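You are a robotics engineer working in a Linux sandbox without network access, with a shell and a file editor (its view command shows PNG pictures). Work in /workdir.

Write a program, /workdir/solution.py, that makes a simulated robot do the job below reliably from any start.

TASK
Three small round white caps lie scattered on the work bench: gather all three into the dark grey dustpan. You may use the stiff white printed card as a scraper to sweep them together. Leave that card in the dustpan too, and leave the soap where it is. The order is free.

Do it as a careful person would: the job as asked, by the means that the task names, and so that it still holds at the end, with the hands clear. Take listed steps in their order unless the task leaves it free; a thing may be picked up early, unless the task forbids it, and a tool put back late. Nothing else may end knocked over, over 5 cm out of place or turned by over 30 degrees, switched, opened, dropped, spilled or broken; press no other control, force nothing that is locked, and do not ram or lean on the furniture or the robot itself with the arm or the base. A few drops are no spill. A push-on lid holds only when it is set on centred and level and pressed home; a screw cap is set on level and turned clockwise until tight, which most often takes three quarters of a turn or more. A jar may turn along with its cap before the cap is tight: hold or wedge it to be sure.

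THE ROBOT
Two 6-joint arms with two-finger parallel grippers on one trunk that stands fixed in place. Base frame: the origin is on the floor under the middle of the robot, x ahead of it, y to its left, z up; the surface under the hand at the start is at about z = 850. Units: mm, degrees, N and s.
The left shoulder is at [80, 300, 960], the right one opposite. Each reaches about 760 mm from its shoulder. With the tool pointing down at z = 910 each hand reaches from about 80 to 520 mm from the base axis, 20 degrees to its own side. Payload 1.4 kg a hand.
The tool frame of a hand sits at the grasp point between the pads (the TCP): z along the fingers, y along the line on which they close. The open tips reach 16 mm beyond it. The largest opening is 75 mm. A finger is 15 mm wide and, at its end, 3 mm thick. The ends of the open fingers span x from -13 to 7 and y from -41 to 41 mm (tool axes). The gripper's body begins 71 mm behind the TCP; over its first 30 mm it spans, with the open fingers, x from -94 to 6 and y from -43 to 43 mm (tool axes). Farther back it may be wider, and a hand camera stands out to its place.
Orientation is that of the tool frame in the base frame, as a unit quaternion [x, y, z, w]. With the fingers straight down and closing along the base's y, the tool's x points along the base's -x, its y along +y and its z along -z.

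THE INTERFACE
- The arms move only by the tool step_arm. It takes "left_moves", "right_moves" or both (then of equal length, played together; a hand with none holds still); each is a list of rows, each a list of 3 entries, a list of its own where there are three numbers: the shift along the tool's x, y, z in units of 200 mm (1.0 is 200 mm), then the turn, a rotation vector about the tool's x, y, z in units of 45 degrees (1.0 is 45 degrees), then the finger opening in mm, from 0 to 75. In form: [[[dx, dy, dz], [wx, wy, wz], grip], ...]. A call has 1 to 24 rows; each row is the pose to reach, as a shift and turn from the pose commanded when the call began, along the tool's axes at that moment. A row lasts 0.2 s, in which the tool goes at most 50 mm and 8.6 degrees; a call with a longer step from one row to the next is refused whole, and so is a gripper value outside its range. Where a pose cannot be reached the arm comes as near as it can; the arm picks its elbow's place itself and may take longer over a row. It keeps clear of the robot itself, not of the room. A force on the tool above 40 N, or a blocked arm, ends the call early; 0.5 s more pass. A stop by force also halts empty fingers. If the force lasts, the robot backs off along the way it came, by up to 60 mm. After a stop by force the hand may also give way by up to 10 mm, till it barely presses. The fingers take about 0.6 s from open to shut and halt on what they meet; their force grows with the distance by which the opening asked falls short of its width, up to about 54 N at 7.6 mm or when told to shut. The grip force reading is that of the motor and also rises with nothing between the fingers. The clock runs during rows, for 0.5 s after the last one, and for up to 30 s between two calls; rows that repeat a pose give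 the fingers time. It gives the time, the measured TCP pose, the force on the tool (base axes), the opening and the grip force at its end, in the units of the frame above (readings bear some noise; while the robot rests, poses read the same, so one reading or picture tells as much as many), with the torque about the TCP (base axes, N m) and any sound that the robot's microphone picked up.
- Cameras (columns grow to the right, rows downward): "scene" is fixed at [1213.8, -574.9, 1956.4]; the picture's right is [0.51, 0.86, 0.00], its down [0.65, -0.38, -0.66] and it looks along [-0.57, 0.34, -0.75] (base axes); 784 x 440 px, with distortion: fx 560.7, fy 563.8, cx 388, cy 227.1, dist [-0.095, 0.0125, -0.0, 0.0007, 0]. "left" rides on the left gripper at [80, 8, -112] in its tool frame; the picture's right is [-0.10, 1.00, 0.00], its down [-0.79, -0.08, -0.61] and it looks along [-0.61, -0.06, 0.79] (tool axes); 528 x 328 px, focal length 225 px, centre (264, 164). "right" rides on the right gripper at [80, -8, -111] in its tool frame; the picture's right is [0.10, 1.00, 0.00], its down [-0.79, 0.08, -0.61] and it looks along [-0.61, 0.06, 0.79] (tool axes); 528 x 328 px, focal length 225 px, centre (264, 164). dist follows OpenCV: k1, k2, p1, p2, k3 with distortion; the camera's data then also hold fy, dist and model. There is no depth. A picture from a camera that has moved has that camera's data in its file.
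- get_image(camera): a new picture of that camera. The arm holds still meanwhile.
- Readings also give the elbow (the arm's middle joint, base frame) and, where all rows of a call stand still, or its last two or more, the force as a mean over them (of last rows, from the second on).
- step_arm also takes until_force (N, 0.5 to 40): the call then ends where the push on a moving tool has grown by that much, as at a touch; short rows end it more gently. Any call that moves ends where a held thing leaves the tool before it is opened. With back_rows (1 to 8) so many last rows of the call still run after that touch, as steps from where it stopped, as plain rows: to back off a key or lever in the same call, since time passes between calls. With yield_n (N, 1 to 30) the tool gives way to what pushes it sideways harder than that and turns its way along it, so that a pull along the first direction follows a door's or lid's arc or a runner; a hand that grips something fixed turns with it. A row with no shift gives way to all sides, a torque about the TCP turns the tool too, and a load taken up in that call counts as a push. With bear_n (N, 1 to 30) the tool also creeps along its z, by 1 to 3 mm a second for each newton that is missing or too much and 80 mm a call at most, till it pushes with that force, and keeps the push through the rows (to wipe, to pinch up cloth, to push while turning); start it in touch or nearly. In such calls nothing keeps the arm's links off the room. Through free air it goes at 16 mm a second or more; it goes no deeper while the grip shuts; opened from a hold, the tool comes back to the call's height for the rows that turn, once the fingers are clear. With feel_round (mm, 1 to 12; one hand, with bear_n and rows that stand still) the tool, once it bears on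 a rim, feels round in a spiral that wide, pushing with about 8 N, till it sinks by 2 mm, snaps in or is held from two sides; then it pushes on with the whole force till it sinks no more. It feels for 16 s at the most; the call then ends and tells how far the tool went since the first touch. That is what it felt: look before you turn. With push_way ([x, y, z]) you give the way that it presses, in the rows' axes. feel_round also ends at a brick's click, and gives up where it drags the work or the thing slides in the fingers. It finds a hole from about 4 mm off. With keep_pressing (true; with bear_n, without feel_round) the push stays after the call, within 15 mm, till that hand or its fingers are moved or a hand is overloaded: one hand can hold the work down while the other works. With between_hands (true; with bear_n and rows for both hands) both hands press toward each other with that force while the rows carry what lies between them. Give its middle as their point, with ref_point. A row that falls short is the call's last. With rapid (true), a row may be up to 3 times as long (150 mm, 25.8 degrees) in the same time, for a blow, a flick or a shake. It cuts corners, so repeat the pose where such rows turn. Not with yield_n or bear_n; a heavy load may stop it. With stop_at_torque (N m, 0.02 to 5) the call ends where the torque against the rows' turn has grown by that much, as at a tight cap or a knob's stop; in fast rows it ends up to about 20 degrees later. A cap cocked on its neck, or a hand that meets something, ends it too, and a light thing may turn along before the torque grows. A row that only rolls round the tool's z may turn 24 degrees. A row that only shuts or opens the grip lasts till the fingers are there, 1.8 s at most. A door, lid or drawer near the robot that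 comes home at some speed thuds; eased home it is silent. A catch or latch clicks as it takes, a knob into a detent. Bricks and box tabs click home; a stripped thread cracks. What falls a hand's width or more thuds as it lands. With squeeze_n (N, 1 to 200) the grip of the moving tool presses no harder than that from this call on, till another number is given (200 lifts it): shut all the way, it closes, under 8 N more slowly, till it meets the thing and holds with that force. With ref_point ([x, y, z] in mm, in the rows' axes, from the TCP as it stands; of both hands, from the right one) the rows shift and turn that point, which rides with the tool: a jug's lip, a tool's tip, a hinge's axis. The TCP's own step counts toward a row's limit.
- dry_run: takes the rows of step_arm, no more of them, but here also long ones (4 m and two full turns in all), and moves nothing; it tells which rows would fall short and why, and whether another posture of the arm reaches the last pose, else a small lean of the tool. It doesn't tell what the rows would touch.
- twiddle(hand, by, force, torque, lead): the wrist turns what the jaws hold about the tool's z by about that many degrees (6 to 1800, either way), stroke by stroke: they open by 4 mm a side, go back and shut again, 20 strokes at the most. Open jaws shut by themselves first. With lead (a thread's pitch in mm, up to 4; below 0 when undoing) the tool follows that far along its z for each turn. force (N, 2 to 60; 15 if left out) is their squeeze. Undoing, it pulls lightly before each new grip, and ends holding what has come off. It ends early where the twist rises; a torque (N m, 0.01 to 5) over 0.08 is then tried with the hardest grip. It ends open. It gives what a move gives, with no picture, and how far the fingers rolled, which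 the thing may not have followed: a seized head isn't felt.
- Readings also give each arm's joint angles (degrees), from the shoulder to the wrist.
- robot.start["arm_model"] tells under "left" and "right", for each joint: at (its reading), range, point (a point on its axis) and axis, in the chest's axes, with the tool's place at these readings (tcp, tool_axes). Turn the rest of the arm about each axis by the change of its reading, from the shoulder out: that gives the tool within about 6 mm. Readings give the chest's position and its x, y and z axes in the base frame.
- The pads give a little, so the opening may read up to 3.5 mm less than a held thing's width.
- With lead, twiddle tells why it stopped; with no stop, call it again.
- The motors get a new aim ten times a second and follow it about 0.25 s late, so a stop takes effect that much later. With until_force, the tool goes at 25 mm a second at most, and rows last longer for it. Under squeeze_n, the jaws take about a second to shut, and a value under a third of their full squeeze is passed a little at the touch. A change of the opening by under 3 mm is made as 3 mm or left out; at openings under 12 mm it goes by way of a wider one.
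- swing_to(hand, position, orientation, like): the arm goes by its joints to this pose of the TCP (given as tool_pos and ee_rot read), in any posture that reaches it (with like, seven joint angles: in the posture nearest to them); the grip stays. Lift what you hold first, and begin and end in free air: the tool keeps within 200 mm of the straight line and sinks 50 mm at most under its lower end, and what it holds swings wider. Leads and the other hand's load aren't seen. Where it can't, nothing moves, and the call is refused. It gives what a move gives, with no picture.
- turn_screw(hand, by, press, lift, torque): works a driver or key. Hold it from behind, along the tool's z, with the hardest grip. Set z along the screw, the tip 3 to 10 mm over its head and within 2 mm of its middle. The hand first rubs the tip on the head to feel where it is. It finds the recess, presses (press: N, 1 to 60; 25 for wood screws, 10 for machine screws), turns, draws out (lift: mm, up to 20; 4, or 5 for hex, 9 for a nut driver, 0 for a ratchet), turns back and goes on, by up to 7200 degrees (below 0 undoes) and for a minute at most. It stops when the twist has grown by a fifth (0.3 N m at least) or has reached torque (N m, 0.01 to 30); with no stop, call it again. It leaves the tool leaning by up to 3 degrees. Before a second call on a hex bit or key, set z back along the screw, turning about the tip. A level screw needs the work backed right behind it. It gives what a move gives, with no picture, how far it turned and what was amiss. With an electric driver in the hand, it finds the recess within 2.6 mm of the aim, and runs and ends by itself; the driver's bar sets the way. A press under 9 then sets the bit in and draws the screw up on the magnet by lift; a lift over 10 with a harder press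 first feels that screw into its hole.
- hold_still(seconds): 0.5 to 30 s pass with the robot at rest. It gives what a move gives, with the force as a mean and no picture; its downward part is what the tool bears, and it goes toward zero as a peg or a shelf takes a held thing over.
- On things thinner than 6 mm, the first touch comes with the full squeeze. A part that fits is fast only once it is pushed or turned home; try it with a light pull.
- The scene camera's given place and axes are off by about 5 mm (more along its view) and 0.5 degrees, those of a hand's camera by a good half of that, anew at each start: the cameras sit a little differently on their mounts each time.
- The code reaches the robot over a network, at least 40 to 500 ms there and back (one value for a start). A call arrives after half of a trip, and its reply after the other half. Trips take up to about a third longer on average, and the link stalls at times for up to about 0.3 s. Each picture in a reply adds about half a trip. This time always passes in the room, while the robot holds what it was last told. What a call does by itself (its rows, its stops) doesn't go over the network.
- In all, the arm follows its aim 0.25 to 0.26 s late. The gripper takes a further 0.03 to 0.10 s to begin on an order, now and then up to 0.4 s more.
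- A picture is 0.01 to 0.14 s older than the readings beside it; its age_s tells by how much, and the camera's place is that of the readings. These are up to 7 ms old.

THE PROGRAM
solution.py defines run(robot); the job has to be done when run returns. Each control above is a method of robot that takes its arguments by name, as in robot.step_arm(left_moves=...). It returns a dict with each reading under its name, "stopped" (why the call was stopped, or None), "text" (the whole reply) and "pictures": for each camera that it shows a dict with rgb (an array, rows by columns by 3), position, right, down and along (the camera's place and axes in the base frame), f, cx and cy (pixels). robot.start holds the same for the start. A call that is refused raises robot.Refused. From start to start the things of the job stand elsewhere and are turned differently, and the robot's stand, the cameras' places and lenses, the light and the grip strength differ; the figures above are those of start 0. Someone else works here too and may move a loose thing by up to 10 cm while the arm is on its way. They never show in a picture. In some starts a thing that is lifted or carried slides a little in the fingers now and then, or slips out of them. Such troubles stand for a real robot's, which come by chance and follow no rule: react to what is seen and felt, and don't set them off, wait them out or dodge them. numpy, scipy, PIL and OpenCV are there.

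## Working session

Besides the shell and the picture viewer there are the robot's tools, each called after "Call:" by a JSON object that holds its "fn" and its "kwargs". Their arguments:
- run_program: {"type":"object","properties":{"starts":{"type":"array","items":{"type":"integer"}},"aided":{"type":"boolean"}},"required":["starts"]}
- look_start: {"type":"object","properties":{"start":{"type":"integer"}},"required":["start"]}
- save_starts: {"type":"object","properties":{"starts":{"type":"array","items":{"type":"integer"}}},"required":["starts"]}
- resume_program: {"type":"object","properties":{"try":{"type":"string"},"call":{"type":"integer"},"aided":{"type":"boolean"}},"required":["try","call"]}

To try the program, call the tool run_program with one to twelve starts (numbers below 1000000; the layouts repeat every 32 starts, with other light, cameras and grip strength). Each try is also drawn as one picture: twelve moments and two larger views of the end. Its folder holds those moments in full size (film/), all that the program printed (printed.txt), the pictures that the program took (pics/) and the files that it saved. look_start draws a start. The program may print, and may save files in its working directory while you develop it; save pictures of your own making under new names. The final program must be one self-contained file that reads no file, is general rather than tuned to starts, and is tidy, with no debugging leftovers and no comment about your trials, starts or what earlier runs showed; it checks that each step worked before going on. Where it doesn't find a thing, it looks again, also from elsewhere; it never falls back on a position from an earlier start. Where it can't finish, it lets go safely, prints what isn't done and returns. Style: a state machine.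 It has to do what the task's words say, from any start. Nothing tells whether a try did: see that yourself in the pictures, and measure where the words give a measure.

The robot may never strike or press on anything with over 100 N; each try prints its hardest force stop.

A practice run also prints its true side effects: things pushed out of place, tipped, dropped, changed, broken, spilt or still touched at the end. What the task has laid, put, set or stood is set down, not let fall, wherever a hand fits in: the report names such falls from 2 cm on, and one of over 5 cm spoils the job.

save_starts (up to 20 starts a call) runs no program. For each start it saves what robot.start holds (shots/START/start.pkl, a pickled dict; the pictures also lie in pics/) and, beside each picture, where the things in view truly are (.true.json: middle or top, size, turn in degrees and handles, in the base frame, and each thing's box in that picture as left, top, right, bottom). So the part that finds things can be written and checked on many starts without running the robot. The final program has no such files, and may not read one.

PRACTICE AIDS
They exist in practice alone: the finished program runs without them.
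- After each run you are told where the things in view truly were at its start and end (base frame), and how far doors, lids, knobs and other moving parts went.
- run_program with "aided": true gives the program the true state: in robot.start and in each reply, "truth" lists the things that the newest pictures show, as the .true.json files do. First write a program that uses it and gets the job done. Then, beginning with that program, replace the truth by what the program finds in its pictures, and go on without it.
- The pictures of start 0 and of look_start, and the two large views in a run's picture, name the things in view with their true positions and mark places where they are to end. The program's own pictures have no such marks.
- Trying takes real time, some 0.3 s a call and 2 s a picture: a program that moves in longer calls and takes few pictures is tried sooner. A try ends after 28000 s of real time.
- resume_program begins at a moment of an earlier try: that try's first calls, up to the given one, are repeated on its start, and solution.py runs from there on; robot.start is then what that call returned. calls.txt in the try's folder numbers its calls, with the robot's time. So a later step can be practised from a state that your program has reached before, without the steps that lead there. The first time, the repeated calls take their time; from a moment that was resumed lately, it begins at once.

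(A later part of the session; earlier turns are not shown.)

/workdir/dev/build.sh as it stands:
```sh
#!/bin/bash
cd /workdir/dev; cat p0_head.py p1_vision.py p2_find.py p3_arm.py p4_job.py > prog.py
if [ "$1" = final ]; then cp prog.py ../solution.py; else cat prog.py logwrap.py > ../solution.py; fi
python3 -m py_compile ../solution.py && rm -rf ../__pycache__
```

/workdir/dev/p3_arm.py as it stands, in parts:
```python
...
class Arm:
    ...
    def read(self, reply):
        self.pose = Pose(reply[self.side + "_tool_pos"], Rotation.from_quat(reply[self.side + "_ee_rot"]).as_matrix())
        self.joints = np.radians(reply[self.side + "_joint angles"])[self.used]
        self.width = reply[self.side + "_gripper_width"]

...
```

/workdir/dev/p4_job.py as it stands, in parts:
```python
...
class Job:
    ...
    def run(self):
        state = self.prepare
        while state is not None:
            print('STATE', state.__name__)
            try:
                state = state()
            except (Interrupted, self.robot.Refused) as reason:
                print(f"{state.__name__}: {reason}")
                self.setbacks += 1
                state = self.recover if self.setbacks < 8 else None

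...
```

View /workdir/m0.png

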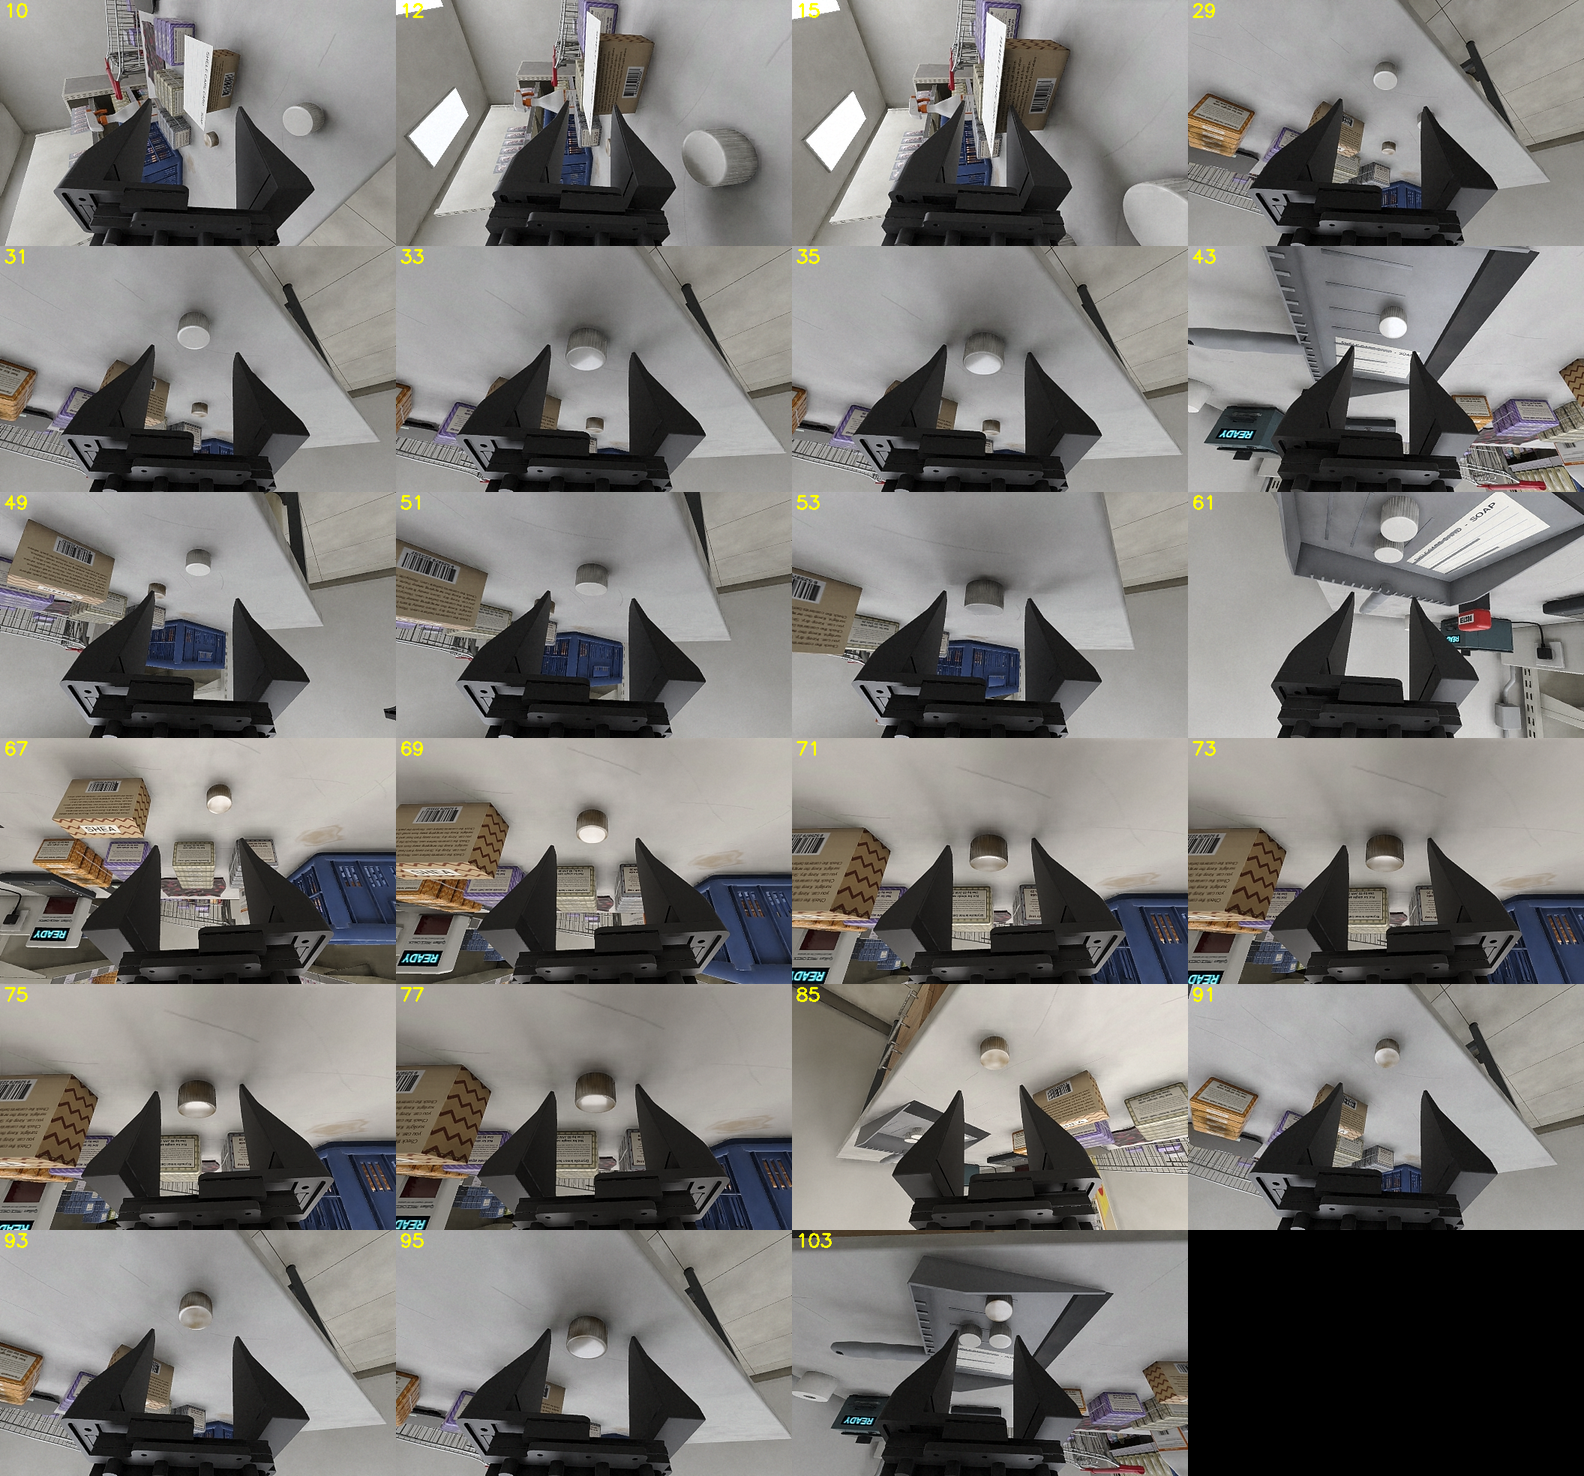

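Call:
{"fn": "run_program", "kwargs": {"starts": [1,2,3,8], "aided": true}}

```text
start 1: the program ran to its end; ended at 222 s after 130 calls; force stops 0; side effects: none; picture: runs/008_start1/film.png
truly, at the start (base frame, mm): lime shampoo cap middle [410.0, 70.0, 860.0], turned 90.0 degrees; dustpan middle [482.0, -209.0, 882.0], turned -80.0 degrees; gummy bottle cap middle [560.0, 220.0, 860.0], turned 90.0 degrees; musk shampoo cap middle [430.0, 190.0, 860.0], turned 90.0 degrees; shelf care card middle [550.0, 80.0, 914.0], turned 90.0 degrees; shea soap box middle [550.0, 80.0, 882.0], turned 90.0 degrees; self-inking stamp middle [670.0, -420.0, 894.0], turned -90.0 degrees; stamp's sprung foot middle [670.0, -420.0, 869.0], slid to -0.0 (shut 0.0, open 12.0); dusty rose soap pack middle [730.0, 295.0, 879.0], turned 90.0 degrees; dusty lemon soap pack middle [740.0, 180.0, 878.0], turned 90.0 degrees; sticky herbal soap pack middle [730.0, -80.0, 878.0], turned 90.0 degrees; dusty aqua soap pack middle [720.0, 50.0, 878.0], turned 90.0 degrees
truly, at the end (base frame, mm): lime shampoo cap middle [424.0, -276.0, 864.0], turned 47.0 degrees; dustpan middle [482.0, -209.0, 882.0], turned -80.0 degrees; gummy bottle cap middle [543.0, -248.0, 864.0], turned -21.0 degrees; musk shampoo cap middle [473.0, -253.0, 864.0], turned 121.0 degrees; shelf care card middle [543.0, -247.0, 854.0], turned 100.0 degrees
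truly, parts that move: stamp's sprung foot slides from 0 (shut) to 12 (open) mm: -0 at the start, -0 to -0 on the way, -0 at the end; scan key slides from 0 (shut) to 2 (open) mm: -0 at the start, -0 to -0 on the way, -0 at the end; print key slides from 0 (shut) to 2 (open) mm: -0 at the start, -0 to -0 on the way, -0 at the end; top pedestal drawer slides from 0 (shut) to 455 (open) mm: 0 at the start, 0 to 0 on the way, 0 at the end
d 0.91 [ 535.8 -249.9  852. ] 100.36787251629475
caps [(0.86, [415.0, -280.0]), (0.8, [420.0, 12.0]), (0.64, [555.0, 220.0]), (0.4, [652.0, 22.0]), (0.37, [632.0, -438.0])]
STATE take_cap
plan right (np.float64(8.270734093726539), np.float64(-29.029934591483695), 27) (np.float64(10.970078830846502), np.float64(-38.58405363162252), 20)
sight 0.86 [427.2   9.  848.7] err [  2.5  -3.4 101. ]
sight 0.91 [427.2   9.8 850. ] err [ 0.6  0.2 35.8]
sight 0.54 [428.3   8.5 848.9] err [ 1.6 -2.3  7.8]
sight 0.70 [427.1  10.  849.9] err [ 1.4  0.1 -2.4]
width 31.9
STATE set_cap
spot [ 466.1 -249.4  853.9] [ -5. -17.   4.] 27.125141361083887 lift 90.0
down [ 1.3 -0.3 -2.4] width 31.8
set 0.62 [ 2.5  0.6 -2.4]
STATE look_round
pan 0.79 [ 483.6 -250.9  849.8] -80.19792355049148
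card 0.91 [ 535.4 -249.7  852. ] 100.47802436670003
caps [(0.89, [462.0, -258.0]), (0.8, [418.0, -280.0]), (0.64, [555.0, 220.0]), (0.39, [652.0, 22.0])]
STATE take_cap
plan left (inf, None, None) (np.float64(5.215246878144888), np.float64(-9.156161600478216), 20)
sight 0.77 [578.4 212.1 849.7] err [-15.    5.6  99. ]
sight 0.71 [574.1 214.  847. ] err [ 4.4  4.4 41.5]
sight 0.77 [566.6 215.8 853.1] err [11.  -0.8 -2.6]
sight 0.75 [565.9 215.3 854.3] err [10.3 -0.6 -3.2]
sight 0.80 [565.5 215.1 854.7] err [ 9.3 -0.8 -2.9]
sight 0.81 [565.2 214.8 854.6] err [ 8.9 -0.9 -2.7]
width 31.3
STATE set_cap
spot [406.   6. 850.] [-266.4  -32.7   -0. ] -40.32751448283246 lift 26.0
down [-0.2  0.5  1.2] width 31.3
set 0.62 [ 7.8 -9.1  2.1]
STATE look_round
pan 0.80 [ 483.7 -250.8  849.9] -80.0957061911044
card 0.90 [ 535.4 -249.8  852. ] 100.49906732343925
caps [(0.91, [462.0, -258.0]), (0.82, [418.0, -280.0]), (0.5, [415.0, 15.0]), (0.42, [632.0, -438.0]), (0.4, [652.0, 22.0]), (0.37, [230.0, 452.0])]
STATE take_cap
plan right (np.float64(36.03948008543159), np.float64(86.59345484498101), 20) (np.float64(10.041895704848647), np.float64(-38.730575297477166), 20)
sight 0.81 [422.9  24.3 842.1] err [-12.   -1.1  98.6]
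sight 0.86 [421.6  18.5 850.5] err [ 4.3  1.9 32. ]
sight 0.80 [422.4  18.4 850.5] err [2.  0.5 0.4]
width 31.6
STATE set_cap
spot [ 536.  -253.9  853.8] [12. 51.  4.] 5.559615542570378 lift 90.0
down [ 0.1  0.7 -0.2] width 31.6
set 0.75 [ 2.8  2.  -2.8]
STATE look_round
pan 0.80 [ 483.8 -250.9  849.8] -80.1866408436297
card 0.90 [ 535.5 -249.7  852. ] 100.46324111767579
caps [(0.89, [462.0, -258.0]), (0.8, [415.0, -280.0]), (0.49, [532.0, -252.0]), (0.38, [652.0, 22.0]), (0.37, [632.0, -438.0])]

start 2: the program ran to its end; ended at 178 s after 116 calls; force stops 0; side effects: none; picture: runs/008_start2/film.png
truly, at the start (base frame, mm): lime shampoo cap middle [410.0, 70.0, 860.0], turned 90.0 degrees; dustpan middle [486.0, -182.0, 882.0], turned 82.0 degrees; gummy bottle cap middle [560.0, 220.0, 860.0], turned 90.0 degrees; musk shampoo cap middle [430.0, 190.0, 860.0], turned 90.0 degrees; shelf care card middle [550.0, 80.0, 914.0], turned 90.0 degrees; shea soap box middle [550.0, 80.0, 882.0], turned 90.0 degrees; self-inking stamp middle [670.0, -420.0, 894.0], turned -90.0 degrees; stamp's sprung foot middle [670.0, -420.0, 869.0], slid to -0.0 (shut 0.0, open 12.0); dusty rose soap pack middle [730.0, 295.0, 879.0], turned 90.0 degrees; dusty lemon soap pack middle [740.0, 180.0, 878.0], turned 90.0 degrees; sticky herbal soap pack middle [730.0, -80.0, 878.0], turned 90.0 degrees; dusty aqua soap pack middle [720.0, 50.0, 878.0], turned 90.0 degrees
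truly, at the end (base frame, mm): lime shampoo cap middle [448.0, -127.0, 864.0], turned 69.0 degrees; dustpan middle [486.0, -182.0, 882.0], turned 82.0 degrees; gummy bottle cap middle [554.0, -159.0, 864.0], turned 22.0 degrees; musk shampoo cap middle [502.0, -116.0, 864.0], turned 50.0 degrees; shelf care card middle [555.0, -149.0, 854.0], turned 83.0 degrees
truly, parts that move: stamp's sprung foot slides from 0 (shut) to 12 (open) mm: -0 at the start, -0 to -0 on the way, -0 at the end; scan key slides from 0 (shut) to 2 (open) mm: -0 at the start, -0 to -0 on the way, -0 at the end
_cap
spot [424.  60. 850.] [197.  101.6   0. ] -33.380284827505555 lift 26.0
down [ 1.4 -0.1 -0.3] width 32.3
set 0.82 [ 1.9 -1.4 -0.4]
STATE look_round
pan 0.79 [ 499.5 -148.5  850. ] 82.60853864583895
card 0.94 [ 554.6 -154.4  852. ] 82.55927153454815
caps [(0.91, [448.0, -130.0]), (0.83, [428.0, 62.0]), (0.55, [562.0, 215.0]), (0.44, [520.0, 48.0]), (0.41, [660.0, 25.0]), (0.36, [318.0, 22.0])]
STATE take_cap
plan right (np.float64(13.489250169668006), np.float64(44.607676773113646), 20) (np.float64(17.340120741944336), np.float64(-32.85480537194604), 20)
sight 0.84 [424.2  61.5 846.8] err [ 2.2 -1.2 90.5]
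sight 0.86 [426.7  61.1 846.6] err [ 2.4 -4.3 42.6]
sight 0.58 [430.8  61.6 846.5] err [-2.6 -4.1  2.7]
width 32.0
STATE set_cap
spot [ 503.3 -119.7  854. ] [29. -0.  4.] 22.1412248313457 lift 26.0
down [1.3 1.  3.1] width 32.0
set 0.85 [-3.8  6.4 -5.7]
STATE look_round
pan 0.80 [ 499.4 -148.4  850. ] 82.55636947502151
card 0.94 [ 554.7 -154.5  852. ] 82.54093319286045
caps [(0.86, [448.0, -130.0]), (0.8, [502.0, -120.0]), (0.57, [562.0, 215.0]), (0.45, [520.0, 48.0]), (0.4, [660.0, 25.0])]
STATE take_cap
plan left (inf, None, None) (np.float64(10.471452047200156), np.float64(-9.58798280341366), 20)
sight 0.68 [573.1 217.7 829.1] err [-10.9  -0.  108.7]
sight 0.75 [562.8 220.2 844.6] err [ 3.8  0.6 22. ]
sight 0.81 [562.5 220.4 845.7] err [4.1 1.  0.9]
width 31.7
STATE set_cap
spot [424.  60. 850.] [196.9 101.8   0. ] -33.380284827505555 lift 26.0
down [-0.2  0.  -2.2] width 31.7
set 0.62 [ 0.  -1.1 -2.2]
STATE look_round
pan 0.81 [ 499.6 -148.5  850. ] 82.60597799558936
card 0.95 [ 554.7 -154.5  852. ] 82.52246956781278
caps [(0.86, [448.0, -130.0]), (0.81, [502.0, -120.0]), (0.46, [435.0, 65.0]), (0.44, [520.0, 48.0]), (0.37, [660.0, 25.0])]
STATE take_cap
plan right (np.float64(34.10025820321639), np.float64(44.225989001773335), 20) (np.float64(18.015136750652367), np.float64(-32.05615664441294), 20)
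sight 0.64 [425.1  63.8 845. ] err [ 6.8  6.3 87.8]
sight 0.78 [425.1  63.9 846.2] err [ 4.1 -0.  42.9]
sight 0.85 [427.7  61.8 847.9] err [-0.4 -3.2  0.1]
width 32.0
STATE set_cap
spot [ 566.4 -162.2  854. ] [ -5. -68.   4.] -4.768090060663697 lift 48.0
down [-0.7  0.9  4.2] width 31.4
set 0.70 [-6.   7.1 -2.1]
STATE look_round
pan 0.79 [ 500.  -148.4  850. ] 82.57766883251459
card 0.92 [ 555.4 -153.   852. ] 82.19120613089616
caps [(0.84, [502.0, -120.0]), (0.8, [445.0, -130.0]), (0.44, [520.0, 48.0]), (0.39, [568.0, -198.0]), (0.36, [660.0, 25.0])]

start 3: the program ran to its end; ended at 211 s after 120 calls; force stops 0; side effects: none; picture: runs/008_start3/film.png
truly, at the start (base frame, mm): lime shampoo cap middle [410.0, 70.0, 860.0], turned 90.0 degrees; dustpan middle [481.0, -204.0, 882.0], turned 77.0 degrees; gummy bottle cap middle [560.0, 220.0, 860.0], turned 90.0 degrees; musk shampoo cap middle [430.0, 190.0, 860.0], turned 90.0 degrees; shelf care card middle [550.0, 80.0, 914.0], turned 90.0 degrees; shea soap box middle [550.0, 80.0, 882.0], turned 90.0 degrees; dusty rose soap pack middle [730.0, 295.0, 879.0], turned 90.0 degrees; dusty lemon soap pack middle [740.0, 180.0, 878.0], turned 90.0 degrees; self-inking stamp middle [670.0, -420.0, 894.0], turned -90.0 degrees; stamp's sprung foot middle [670.0, -420.0, 869.0], slid to -0.0 (shut 0.0, open 12.0); dusty aqua soap pack middle [720.0, 50.0, 878.0], turned 90.0 degrees
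truly, at the end (base frame, mm): lime shampoo cap middle [436.0, -134.0, 864.0], turned 69.0 degrees; dustpan middle [481.0, -204.0, 882.0], turned 77.0 degrees; gummy bottle cap middle [538.0, -146.0, 864.0], turned 79.0 degrees; musk shampoo cap middle [463.0, -177.0, 864.0], turned 111.0 degrees; shelf care card middle [538.0, -173.0, 854.0], turned 77.0 degrees
truly, parts that move: stamp's sprung foot slides from 0 (shut) to 12 (open) mm: -0 at the start, -0 to -0 on the way, -0 at the end; scan key slides from 0 (shut) to 2 (open) mm: -0 at the start, -0 to -0 on the way, -0 at the end; kitchen scale tare button slides from 0 (shut) to 2 (open) mm: -0 at the start, -0 to -0 on the way, -0 at the end; spray bottle trigger turns from 0 (shut) to 20 (open) degrees: -0 at the start, -0 to -0 on the way, -0 at the end
[(0.84, [438.0, -130.0]), (0.76, [402.0, 58.0]), (0.49, [560.0, 225.0]), (0.47, [312.0, -335.0]), (0.43, [700.0, -412.0]), (0.36, [700.0, -388.0])]
STATE take_cap
plan right (np.float64(14.149575910934022), np.float64(46.2279295617805), 20) (np.float64(12.525550783884256), np.float64(-35.31864130645226), 20)
sight 0.81 [409.   62.2 853. ] err [-5.9 -7.1 86.9]
sight 0.77 [406.8  61.9 852.9] err [ 4.7 -2.2 41.6]
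sight 0.57 [404.   62.3 852.7] err [2.9 4.  0.8]
width 31.6
STATE set_cap
spot [ 461.3 -178.8  854. ] [-22.  17.   4.] 86.79911469593584 lift 48.0
down [ 0.9 -0.2 -2.8] width 31.6
set 0.88 [ 3.3 -1.2 -4.7]
STATE look_round
pan 0.77 [ 483.  -161.2  850.1] 76.21574462105137
card 0.88 [ 536.5 -165.6  852. ] 76.93311966735678
caps [(0.88, [462.0, -172.0]), (0.85, [438.0, -128.0]), (0.49, [560.0, 225.0]), (0.42, [700.0, -412.0]), (0.42, [312.0, -330.0]), (0.37, [660.0, 408.0])]
STATE take_cap
plan left (inf, None, None) (np.float64(12.077676294780789), np.float64(-53.54365580104658), 20)
sight 0.65 [556.5 218.8 840.9] err [  1.2  -7.9 100.1]
sight 0.75 [560.  216.7 841.5] err [ 0.3 -0.6 43.7]
sight 0.80 [562.7 216.2 842.4] err [-4.   1.7  2. ]
sight 0.74 [563.  215.8 842.8] err [-3.8  1.5  1.4]
sight 0.81 [563.1 216.5 843.2] err [ 1.9 -0.1 -0.6]
width 31.8
STATE set_cap
spot [406.  60. 850.] [196.5 127.5  -0. ] -34.765723279255596 lift 26.0
down [-0.2 -0.6 -0.3] width 31.8
set 0.80 [-5.9  5.4 -0.8]
STATE look_round
pan 0.77 [ 483.1 -161.3  850. ] 76.19677990100227
card 0.88 [ 536.5 -165.6  852. ] 76.91661212607205
caps [(0.88, [462.0, -172.0]), (0.85, [438.0, -128.0]), (0.5, [400.0, 52.0]), (0.42, [312.0, -335.0]), (0.42, [700.0, -412.0]), (0.4, [700.0, -388.0]), (0.38, [660.0, 408.0]), (0.38, [222.0, -298.0])]
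STATE take_cap
plan right (np.float64(31.25), np.float64(46.03440622548077), 20) (np.float64(14.095422168232286), np.float64(-36.07144936463544), 20)
sight 0.74 [406.4  55.7 851.9] err [-5.3 -7.3 90.1]
sight 0.77 [403.5  55.3 852.5] err [ 6.  -2.3 40.1]
sight 0.82 [401.8  56.1 852.6] err [0.9 4.2 1.2]
width 31.9
STATE set_cap
spot [ 539.5 -145.3  854.1] [ 29. -51.   4.] 17.87525336553129 lift 26.0
down [-1.5  0.6 -4.8] width 31.8
set 0.83 [ 8.1 -1.5 -9.1]
STATE look_round
pan 0.78 [ 483.1 -161.6  850. ] 76.02727613944542
card 0.87 [ 537.9 -169.   852. ] 76.94486940590562
caps [(0.88, [462.0, -172.0]), (0.85, [438.0, -128.0]), (0.49, [538.0, -140.0]), (0.42, [700.0, -412.0]), (0.42, [310.0, -335.0]), (0.39, [660.0, 408.0]), (0.37, [700.0, -388.0])]

start 8: the program ran to its end; ended at 226 s after 116 calls; force stops 0; side effects: none; picture: runs/008_start8/film.png
truly, at the start (base frame, mm): lime shampoo cap middle [460.0, 170.0, 860.0], turned 90.0 degrees; dustpan middle [508.0, -281.0, 882.0], turned 73.0 degrees; gummy bottle cap middle [610.0, 320.0, 860.0], turned 90.0 degrees; musk shampoo cap middle [480.0, 290.0, 860.0], turned 90.0 degrees; shelf care card middle [600.0, 180.0, 914.0], turned 90.0 degrees; shea soap box middle [600.0, 180.0, 882.0], turned 90.0 degrees; dusty lemon soap pack middle [790.0, 280.0, 878.0], turned 90.0 degrees; dusty rose soap pack middle [780.0, 395.0, 879.0], turned 90.0 degrees; dusty aqua soap pack middle [770.0, 150.0, 878.0], turned 90.0 degrees; self-inking stamp middle [720.0, -320.0, 894.0], turned -90.0 degrees; stamp's sprung foot middle [720.0, -320.0, 869.0], slid to -0.0 (shut 0.0, open 12.0)
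truly, at the end (base frame, mm): lime shampoo cap middle [481.0, -203.0, 864.0], turned 33.0 degrees; dustpan middle [506.0, -280.0, 882.0], turned 73.0 degrees; gummy bottle cap middle [572.0, -248.0, 864.0], turned 19.0 degrees; musk shampoo cap middle [504.0, -269.0, 863.0], turned 95.0 degrees; shelf care card middle [571.0, -235.0, 854.0], turned 74.0 degrees
truly, parts that move: stamp's sprung foot slides from 0 (shut) to 12 (open) mm: -0 at the start, -0 to -0 on the way, -0 at the end; scan key slides from 0 (shut) to 2 (open) mm: -0 at the start, -0 to -0 on the way, -0 at the end; print key slides from 0 (shut) to 2 (open) mm: -0 at the start, -0 to -0 on the way, -0 at the end; top pedestal drawer slides from 0 (shut) to 455 (open) mm: 0 at the start, 0 to 0 on the way, 0 at the end
.1 -1.5  0.7]
STATE look_round
pan 0.89 [ 521.6 -257.7  850. ] 73.82964572119995
card 0.83 [ 571.2 -251.1  852.1] 74.3448346863461
caps [(0.92, [478.0, -220.0]), (0.85, [460.0, 5.0]), (0.64, [612.0, 312.0]), (0.37, [568.0, -198.0])]
STATE take_cap
plan right (np.float64(15.922631517390087), np.float64(37.318615058544445), 20) (np.float64(13.52324984519445), np.float64(-36.401933349924406), 20)
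sight 0.78 [462.6  10.5 846.4] err [-1.5 -3.9 92.9]
sight 0.91 [462.9  10.9 847.8] err [ 2.2 -2.1 41. ]
sight 0.72 [463.4  12.4 847.9] err [-2.   1.3  0.2]
width 31.9
STATE set_cap
spot [ 499.1 -274.1  854. ] [-22.  17.   4.] 73.37529011652117 lift 48.0
down [ 1.8 -0.4 -2.4] width 31.9
set 0.60 [-0.3  1.2 -3.6]
STATE look_round
pan 0.93 [ 520.2 -256.7  850. ] 73.86079680978249
card 0.82 [ 569.9 -250.   852. ] 74.14059627546587
caps [(0.91, [500.0, -285.0]), (0.91, [475.0, -218.0]), (0.64, [612.0, 312.0]), (0.37, [482.0, -168.0]), (0.36, [505.0, -358.0]), (0.35, [722.0, 160.0]), (0.35, [275.0, -28.0]), (0.35, [330.0, -22.0])]
STATE take_cap
plan left (inf, None, None) (np.float64(12.902198734768245), np.float64(1.295829038816793), 27)
sight 0.81 [616.6 318.7 842.8] err [-7.7 -1.2 97.7]
sight 0.83 [614.4 319.8 845.3] err [-0.9  0.7 37.5]
sight 0.85 [612.2 320.7 848.3] err [ 3.1  1.6 -0.8]
width 32.1
STATE set_cap
spot [460.   6. 850.] [235.6 130.8   0. ] -36.309052103728625 lift 48.0
down [ 2.3 -2.1 -1.3] width 32.1
set 0.68 [-1.7 -6.1 -1.6]
STATE look_round
pan 0.91 [ 520.2 -256.7  850. ] 73.80636610258625
card 0.82 [ 569.9 -250.1  852. ] 74.15469856885609
caps [(0.92, [475.0, -218.0]), (0.91, [500.0, -285.0]), (0.71, [460.0, 0.0]), (0.41, [345.0, -20.0]), (0.38, [508.0, -358.0]), (0.36, [722.0, 160.0]), (0.36, [322.0, -60.0]), (0.36, [718.0, 118.0])]
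STATE take_cap
plan right (np.float64(31.25), np.float64(36.86302325223842), 20) (np.float64(13.62324984519445), np.float64(-36.86302325223842), 20)
sight 0.75 [464.2   9.1 843.4] err [-5.5 -1.6 93.3]
sight 0.79 [462.9   8.5 847.8] err [ 2.6 -1.6 37.7]
sight 0.81 [463.6  10.  847.5] err [-1.4  0.2  0.7]
width 31.9
STATE set_cap
spot [ 572.5 -259.4  854. ] [ 12. -51.   4.] 4.525067276326701 lift 26.0
down [ 0.8  0.5 -3. ] width 31.9
set 0.78 [-3.9  1.2 -1. ]
STATE look_round
pan 0.93 [ 520.4 -256.3  850. ] 73.8253365116637
card 0.90 [ 568.9 -249.   852.1] 73.7528423115828
caps [(0.92, [478.0, -218.0]), (0.9, [500.0, -282.0]), (0.38, [722.0, 160.0]), (0.38, [352.0, -18.0]), (0.37, [325.0, -60.0]), (0.36, [568.0, -192.0])]
```

```bash
cd /workdir/dev; cat > logwrap.py <<'E'


import pickle as _pk, builtins as _b
np.set_printoptions(precision=1,suppress=True,linewidth=170)
_L=[None]
def dbg(*a):
    with open('dbg.txt','a') as f:_b.print(f'[{len(_L[0].log)-1}]',*a,file=f)
def print(*a):
    dbg(*a);_b.print(*a)
class _Log:
    def __init__(s,r):
        s._r=r;s.start=r.start;s.Refused=r.Refused;s.log=[('start',{},r.start)]
    def __getattr__(s,n):
        def f(**k):
            d=getattr(s._r,n)(**k);s.log.append((n,k,d));return d
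        return f
_run=run
def run(robot):
    r=_L[0]=_Log(robot)
    try: _run(r)
    finally: _pk.dump(r.log,open('log.pkl','wb'))
E
python3 - <<'E'
import re
s=open('p4_job.py').read()
s=s.replace("print(","dbg(").replace('dbg(f"{state.__name__}: {reason}")','print(f"{state.__name__}: {reason}")')
open('p4_job.py','w').write(s)
E
./build.sh; df -h /workdir | tail -1; du -sh ../runs
```

```text
/dev/vda        252G  1.8G   80G   3% /
260M	../runs
```

Call:
{"fn": "run_program", "kwargs": {"starts": [4,6,7,9,10,11,13,15], "aided": true}}

```text
start 4: the program ran to its end; ended at 160 s after 98 calls; force stops 0; side effects: none; picture: runs/009_start4/film.png
truly, at the start (base frame, mm): lime shampoo cap middle [360.0, 20.0, 860.0], turned 90.0 degrees; dustpan middle [424.0, -285.0, 882.0], turned 77.0 degrees; gummy bottle cap middle [510.0, 170.0, 860.0], turned 90.0 degrees; musk shampoo cap middle [380.0, 140.0, 860.0], turned 90.0 degrees; shelf care card middle [500.0, 30.0, 914.0], turned 90.0 degrees; shea soap box middle [500.0, 30.0, 882.0], turned 90.0 degrees; dusty rose soap pack middle [680.0, 245.0, 879.0], turned 90.0 degrees; sticky herbal soap pack middle [680.0, -130.0, 878.0], turned 90.0 degrees; self-inking stamp middle [620.0, -470.0, 894.0], turned -90.0 degrees; stamp's sprung foot middle [620.0, -470.0, 869.0], slid to -0.0 (shut 0.0, open 12.0); dusty lemon soap pack middle [690.0, 130.0, 878.0], turned 90.0 degrees; dusty aqua soap pack middle [670.0, 0.0, 878.0], turned 90.0 degrees; wad of shrink film middle [800.0, 303.0, 855.0], its own corners [[783.0, 291.0, 850.0], [818.0, 334.0, 858.0], [827.0, 312.0, 859.0], [775.0, 272.0, 852.0]], 24% lying open
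truly, at the end (base frame, mm): lime shampoo cap middle [378.0, -218.0, 864.0], turned 58.0 degrees; dustpan middle [424.0, -285.0, 882.0], turned 77.0 degrees; gummy bottle cap middle [431.0, -197.0, 864.0], turned 55.0 degrees; musk shampoo cap middle [411.0, -250.0, 864.0], turned -27.0 degrees; shelf care card middle [488.0, -256.0, 854.0], turned 74.0 degrees
truly, parts that move: stamp's sprung foot slides from 0 (shut) to 12 (open) mm: -0 at the start, -0 to -0 on the way, -0 at the end; scan key slides from 0 (shut) to 2 (open) mm: -0 at the start, -0 to -0 on the way, -0 at the end

start 6: the program ran to its end; ended at 188 s after 118 calls; force stops 0; side effects: none; picture: runs/009_start6/film.png
truly, at the start (base frame, mm): lime shampoo cap middle [460.0, 70.0, 860.0], turned 90.0 degrees; dustpan middle [503.0, -374.0, 882.0], turned 78.0 degrees; gummy bottle cap middle [610.0, 220.0, 860.0], turned 90.0 degrees; musk shampoo cap middle [480.0, 190.0, 860.0], turned 90.0 degrees; shelf care card middle [600.0, 80.0, 914.0], turned 90.0 degrees; shea soap box middle [600.0, 80.0, 882.0], turned 90.0 degrees; dusty rose soap pack middle [780.0, 295.0, 879.0], turned 90.0 degrees; dusty lemon soap pack middle [790.0, 180.0, 878.0], turned 90.0 degrees; self-inking stamp middle [720.0, -420.0, 894.0], turned -90.0 degrees; stamp's sprung foot middle [720.0, -420.0, 869.0], slid to -0.0 (shut 0.0, open 12.0); dusty aqua soap pack middle [770.0, 50.0, 878.0], turned 90.0 degrees
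truly, at the end (base frame, mm): lime shampoo cap middle [461.0, -299.0, 864.0], turned 45.0 degrees; dustpan middle [503.0, -374.0, 882.0], turned 78.0 degrees; gummy bottle cap middle [575.0, -323.0, 864.0], turned 4.0 degrees; musk shampoo cap middle [499.0, -324.0, 864.0], turned 9.0 degrees; shelf care card middle [569.0, -348.0, 854.0], turned 77.0 degrees
truly, parts that move: stamp's sprung foot slides from 0 (shut) to 12 (open) mm: -0 at the start, -0 to -0 on the way, -0 at the end; scan key slides from 0 (shut) to 2 (open) mm: -0 at the start, -0 to -0 on the way, -0 at the end; top pedestal drawer slides from 0 (shut) to 455 (open) mm: 0 at the start, 0 to 0 on the way, 0 at the end; kitchen scale tare button slides from 0 (shut) to 2 (open) mm: -0 at the start, -0 to -0 on the way, -0 at the end; print key slides from 0 (shut) to 2 (open) mm: -0 at the start, -0 to -0 on the way, -0 at the end

start 7: the program ran to its end; ended at 210 s after 126 calls; force stops 0; side effects: none; picture: runs/009_start7/film.png
truly, at the start (base frame, mm): lime shampoo cap middle [410.0, 20.0, 860.0], turned 90.0 degrees; dustpan middle [454.0, -257.0, 882.0], turned 89.0 degrees; gummy bottle cap middle [560.0, 170.0, 860.0], turned 90.0 degrees; musk shampoo cap middle [430.0, 140.0, 860.0], turned 90.0 degrees; shelf care card middle [550.0, 30.0, 914.0], turned 90.0 degrees; shea soap box middle [550.0, 30.0, 882.0], turned 90.0 degrees; self-inking stamp middle [670.0, -470.0, 894.0], turned -90.0 degrees; stamp's sprung foot middle [670.0, -470.0, 869.0], slid to -0.0 (shut 0.0, open 12.0); dusty rose soap pack middle [730.0, 245.0, 879.0], turned 90.0 degrees; sticky herbal soap pack middle [730.0, -130.0, 878.0], turned 90.0 degrees;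 dusty lemon soap pack middle [740.0, 130.0, 878.0], turned 90.0 degrees; dusty aqua soap pack middle [720.0, 0.0, 878.0], turned 90.0 degrees
truly, at the end (base frame, mm): lime shampoo cap middle [425.0, -204.0, 864.0], turned 62.0 degrees; dustpan middle [454.0, -257.0, 882.0], turned 89.0 degrees; gummy bottle cap middle [403.0, -248.0, 863.0], turned -106.0 degrees; musk shampoo cap middle [370.0, -215.0, 864.0], turned 47.0 degrees; shelf care card middle [511.0, -214.0, 854.0], turned 90.0 degrees
truly, parts that move: stamp's sprung foot slides from 0 (shut) to 12 (open) mm: -0 at the start, -0 to -0 on the way, -0 at the end; kitchen scale tare button slides from 0 (shut) to 2 (open) mm: -0 at the start, -0 to -0 on the way, -0 at the end

start 9: the program ran to its end; ended at 179 s after 103 calls; force stops 0; side effects: none; picture: runs/009_start9/film.png
truly, at the start (base frame, mm): lime shampoo cap middle [360.0, 20.0, 860.0], turned 90.0 degrees; dustpan middle [431.0, -234.0, 882.0], turned -95.0 degrees; gummy bottle cap middle [510.0, 170.0, 860.0], turned 90.0 degrees; musk shampoo cap middle [380.0, 140.0, 860.0], turned 90.0 degrees; shelf care card middle [500.0, 30.0, 914.0], turned 90.0 degrees; self-inking stamp middle [620.0, -470.0, 894.0], turned -90.0 degrees; stamp's sprung foot middle [620.0, -470.0, 869.0], slid to -0.0 (shut 0.0, open 12.0); dusty rose soap pack middle [680.0, 245.0, 879.0], turned 90.0 degrees; shea soap box middle [500.0, 30.0, 882.0], turned 90.0 degrees; sticky herbal soap pack middle [680.0, -130.0, 878.0], turned 90.0 degrees; dusty lemon soap pack middle [690.0, 130.0, 878.0], turned 90.0 degrees; dusty aqua soap pack middle [670.0, 0.0, 878.0], turned 90.0 degrees; scan key middle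 [800.0, -370.0, 879.0], slid to -0.0 (shut 0.0, open 2.0)
truly, at the end (base frame, mm): lime shampoo cap middle [381.0, -257.0, 864.0], turned 56.0 degrees; dustpan middle [432.0, -234.0, 882.0], turned -96.0 degrees; gummy bottle cap middle [332.0, -292.0, 864.0], turned 22.0 degrees; musk shampoo cap middle [427.0, -298.0, 864.0], turned 34.0 degrees; shelf care card middle [485.0, -281.0, 854.0], turned 87.0 degrees
truly, parts that move: stamp's sprung foot slides from 0 (shut) to 12 (open) mm: -0 at the start, -0 to -0 on the way, -0 at the end; scan key slides from 0 (shut) to 2 (open) mm: -0 at the start, -0 to -0 on the way, -0 at the end; kitchen scale tare button slides from 0 (shut) to 2 (open) mm: -0 at the start, -0 to -0 on the way, -0 at the end
take_cap: it found no way there; nothing moved

start 10: the program ran to its end; ended at 169 s after 106 calls; force stops 0; side effects: none; picture: runs/009_start10/film.png
truly, at the start (base frame, mm): lime shampoo cap middle [410.0, -30.0, 860.0], turned 90.0 degrees; dustpan middle [473.0, -417.0, 882.0], turned 83.0 degrees; gummy bottle cap middle [560.0, 120.0, 860.0], turned 90.0 degrees; musk shampoo cap middle [430.0, 90.0, 860.0], turned 90.0 degrees; shelf care card middle [550.0, -20.0, 914.0], turned 90.0 degrees; shea soap box middle [550.0, -20.0, 882.0], turned 90.0 degrees; self-inking stamp middle [670.0, -520.0, 894.0], turned -90.0 degrees; stamp's sprung foot middle [670.0, -520.0, 869.0], slid to -0.0 (shut 0.0, open 12.0); dusty rose soap pack middle [730.0, 195.0, 879.0], turned 90.0 degrees; sticky herbal soap pack middle [730.0, -180.0, 878.0], turned 90.0 degrees; dusty aqua soap pack middle [720.0, -50.0, 878.0], turned 90.0 degrees; dusty lemon soap pack middle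 [740.0, 80.0, 878.0], turned 90.0 degrees
truly, at the end (base frame, mm): lime shampoo cap middle [455.0, -350.0, 864.0], turned 43.0 degrees; dustpan middle [474.0, -415.0, 882.0], turned 83.0 degrees; gummy bottle cap middle [470.0, -394.0, 864.0], turned -8.0 degrees; musk shampoo cap middle [404.0, -366.0, 864.0], turned 32.0 degrees; shelf care card middle [531.0, -378.0, 854.0], turned 81.0 degrees
truly, parts that move: stamp's sprung foot slides from 0 (shut) to 12 (open) mm: -0 at the start, -0 to -0 on the way, -0 at the end; scan key slides from 0 (shut) to 2 (open) mm: -0 at the start, -0 to -0 on the way, -0 at the end; print key slides from 0 (shut) to 2 (open) mm: -0 at the start, -0 to -0 on the way, -0 at the end; kitchen scale tare button slides from 0 (shut) to 2 (open) mm: -0 at the start, -0 to -0 on the way, -0 at the end; spray bottle trigger turns from 0 (shut) to 20 (open) degrees: -0 at the start, -0 to -0 on the way, -0 at the end; top pedestal drawer slides from 0 (shut) to 455 (open) mm: 0 at the start, 0 to 0 on the way, 0 at the end

start 11: the program ran to its end; ended at 171 s after 102 calls; force stops 0; side effects: none; picture: runs/009_start11/film.png
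truly, at the start (base frame, mm): lime shampoo cap middle [410.0, -30.0, 860.0], turned 90.0 degrees; dustpan middle [500.0, -358.0, 882.0], turned 90.0 degrees; gummy bottle cap middle [560.0, 120.0, 860.0], turned 90.0 degrees; musk shampoo cap middle [430.0, 90.0, 860.0], turned 90.0 degrees; shelf care card middle [550.0, -20.0, 914.0], turned 90.0 degrees; shea soap box middle [550.0, -20.0, 882.0], turned 90.0 degrees; self-inking stamp middle [670.0, -520.0, 894.0], turned -90.0 degrees; stamp's sprung foot middle [670.0, -520.0, 869.0], slid to -0.0 (shut 0.0, open 12.0); dusty rose soap pack middle [730.0, 195.0, 879.0], turned 90.0 degrees; sticky herbal soap pack middle [730.0, -180.0, 878.0], turned 90.0 degrees; dusty aqua soap pack middle [720.0, -50.0, 878.0], turned 90.0 degrees; dusty lemon soap pack middle [740.0, 80.0, 878.0], turned 90.0 degrees
truly, at the end (base frame, mm): lime shampoo cap middle [476.0, -313.0, 864.0], turned 52.0 degrees; dustpan middle [503.0, -361.0, 882.0], turned 90.0 degrees; gummy bottle cap middle [495.0, -352.0, 863.0], turned -54.0 degrees; musk shampoo cap middle [424.0, -297.0, 864.0], turned 46.0 degrees; shelf care card middle [562.0, -318.0, 854.0], turned 90.0 degrees
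truly, parts that move: stamp's sprung foot slides from 0 (shut) to 12 (open) mm: -0 at the start, -0 to -0 on the way, -0 at the end; scan key slides from 0 (shut) to 2 (open) mm: -0 at the start, -0 to -0 on the way, -0 at the end; kitchen scale tare button slides from 0 (shut) to 2 (open) mm: -0 at the start, -0 to -0 on the way, -0 at the end; top pedestal drawer slides from 0 (shut) to 455 (open) mm: 0 at the start, 0 to 0 on the way, 0 at the end

start 13: the program ran to its end; ended at 189 s after 116 calls; force stops 0; side effects: none; picture: runs/009_start13/film.png
truly, at the start (base frame, mm): lime shampoo cap middle [460.0, 70.0, 860.0], turned 90.0 degrees; dustpan middle [508.0, -245.0, 882.0], turned -87.0 degrees; gummy bottle cap middle [610.0, 220.0, 860.0], turned 90.0 degrees; musk shampoo cap middle [480.0, 190.0, 860.0], turned 90.0 degrees; shelf care card middle [600.0, 80.0, 914.0], turned 90.0 degrees; shea soap box middle [600.0, 80.0, 882.0], turned 90.0 degrees; dusty rose soap pack middle [780.0, 295.0, 879.0], turned 90.0 degrees; dusty lemon soap pack middle [790.0, 180.0, 878.0], turned 90.0 degrees; self-inking stamp middle [720.0, -420.0, 894.0], turned -90.0 degrees; stamp's sprung foot middle [720.0, -420.0, 869.0], slid to -0.0 (shut 0.0, open 12.0); dusty aqua soap pack middle [770.0, 50.0, 878.0], turned 90.0 degrees
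truly, at the end (base frame, mm): lime shampoo cap middle [456.0, -305.0, 864.0], turned 46.0 degrees; dustpan middle [509.0, -248.0, 882.0], turned -87.0 degrees; gummy bottle cap middle [570.0, -294.0, 864.0], turned 24.0 degrees; musk shampoo cap middle [506.0, -287.0, 864.0], turned 53.0 degrees; shelf care card middle [578.0, -287.0, 854.0], turned 92.0 degrees
truly, parts that move: stamp's sprung foot slides from 0 (shut) to 12 (open) mm: -0 at the start, -0 to -0 on the way, -0 at the end; scan key slides from 0 (shut) to 2 (open) mm: -0 at the start, -0 to -0 on the way, -0 at the end; print key slides from 0 (shut) to 2 (open) mm: -0 at the start, -0 to -0 on the way, -0 at the end; top pedestal drawer slides from 0 (shut) to 455 (open) mm: 0 at the start, 0 to 0 on the way, 0 at the end

start 15: the program ran to its end; ended at 193 s after 140 calls; force stops 0; side effects: none; picture: runs/009_start15/film.png
truly, at the start (base frame, mm): lime shampoo cap middle [460.0, -30.0, 860.0], turned 90.0 degrees; dustpan middle [550.0, -358.0, 882.0], turned 90.0 degrees; gummy bottle cap middle [610.0, 120.0, 860.0], turned 90.0 degrees; musk shampoo cap middle [480.0, 90.0, 860.0], turned 90.0 degrees; shelf care card middle [600.0, -20.0, 914.0], turned 90.0 degrees; shea soap box middle [600.0, -20.0, 882.0], turned 90.0 degrees; dusty rose soap pack middle [780.0, 195.0, 879.0], turned 90.0 degrees
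truly, at the end (base frame, mm): lime shampoo cap middle [530.0, -292.0, 864.0], turned 55.0 degrees; dustpan middle [551.0, -353.0, 882.0], turned 89.0 degrees; gummy bottle cap middle [539.0, -342.0, 863.0], turned -41.0 degrees; musk shampoo cap middle [481.0, -308.0, 864.0], turned 41.0 degrees; shelf care card middle [604.0, -314.0, 854.0], turned 85.0 degrees
truly, parts that move: stamp's sprung foot slides from 0 (shut) to 12 (open) mm: -0 at the start, -0 to -0 on the way, -0 at the end; scan key slides from 0 (shut) to 2 (open) mm: -0 at the start, -0 to -0 on the way, -0 at the end; kitchen scale tare button slides from 0 (shut) to 2 (open) mm: -0 at the start, -0 to -0 on the way, -0 at the end
```

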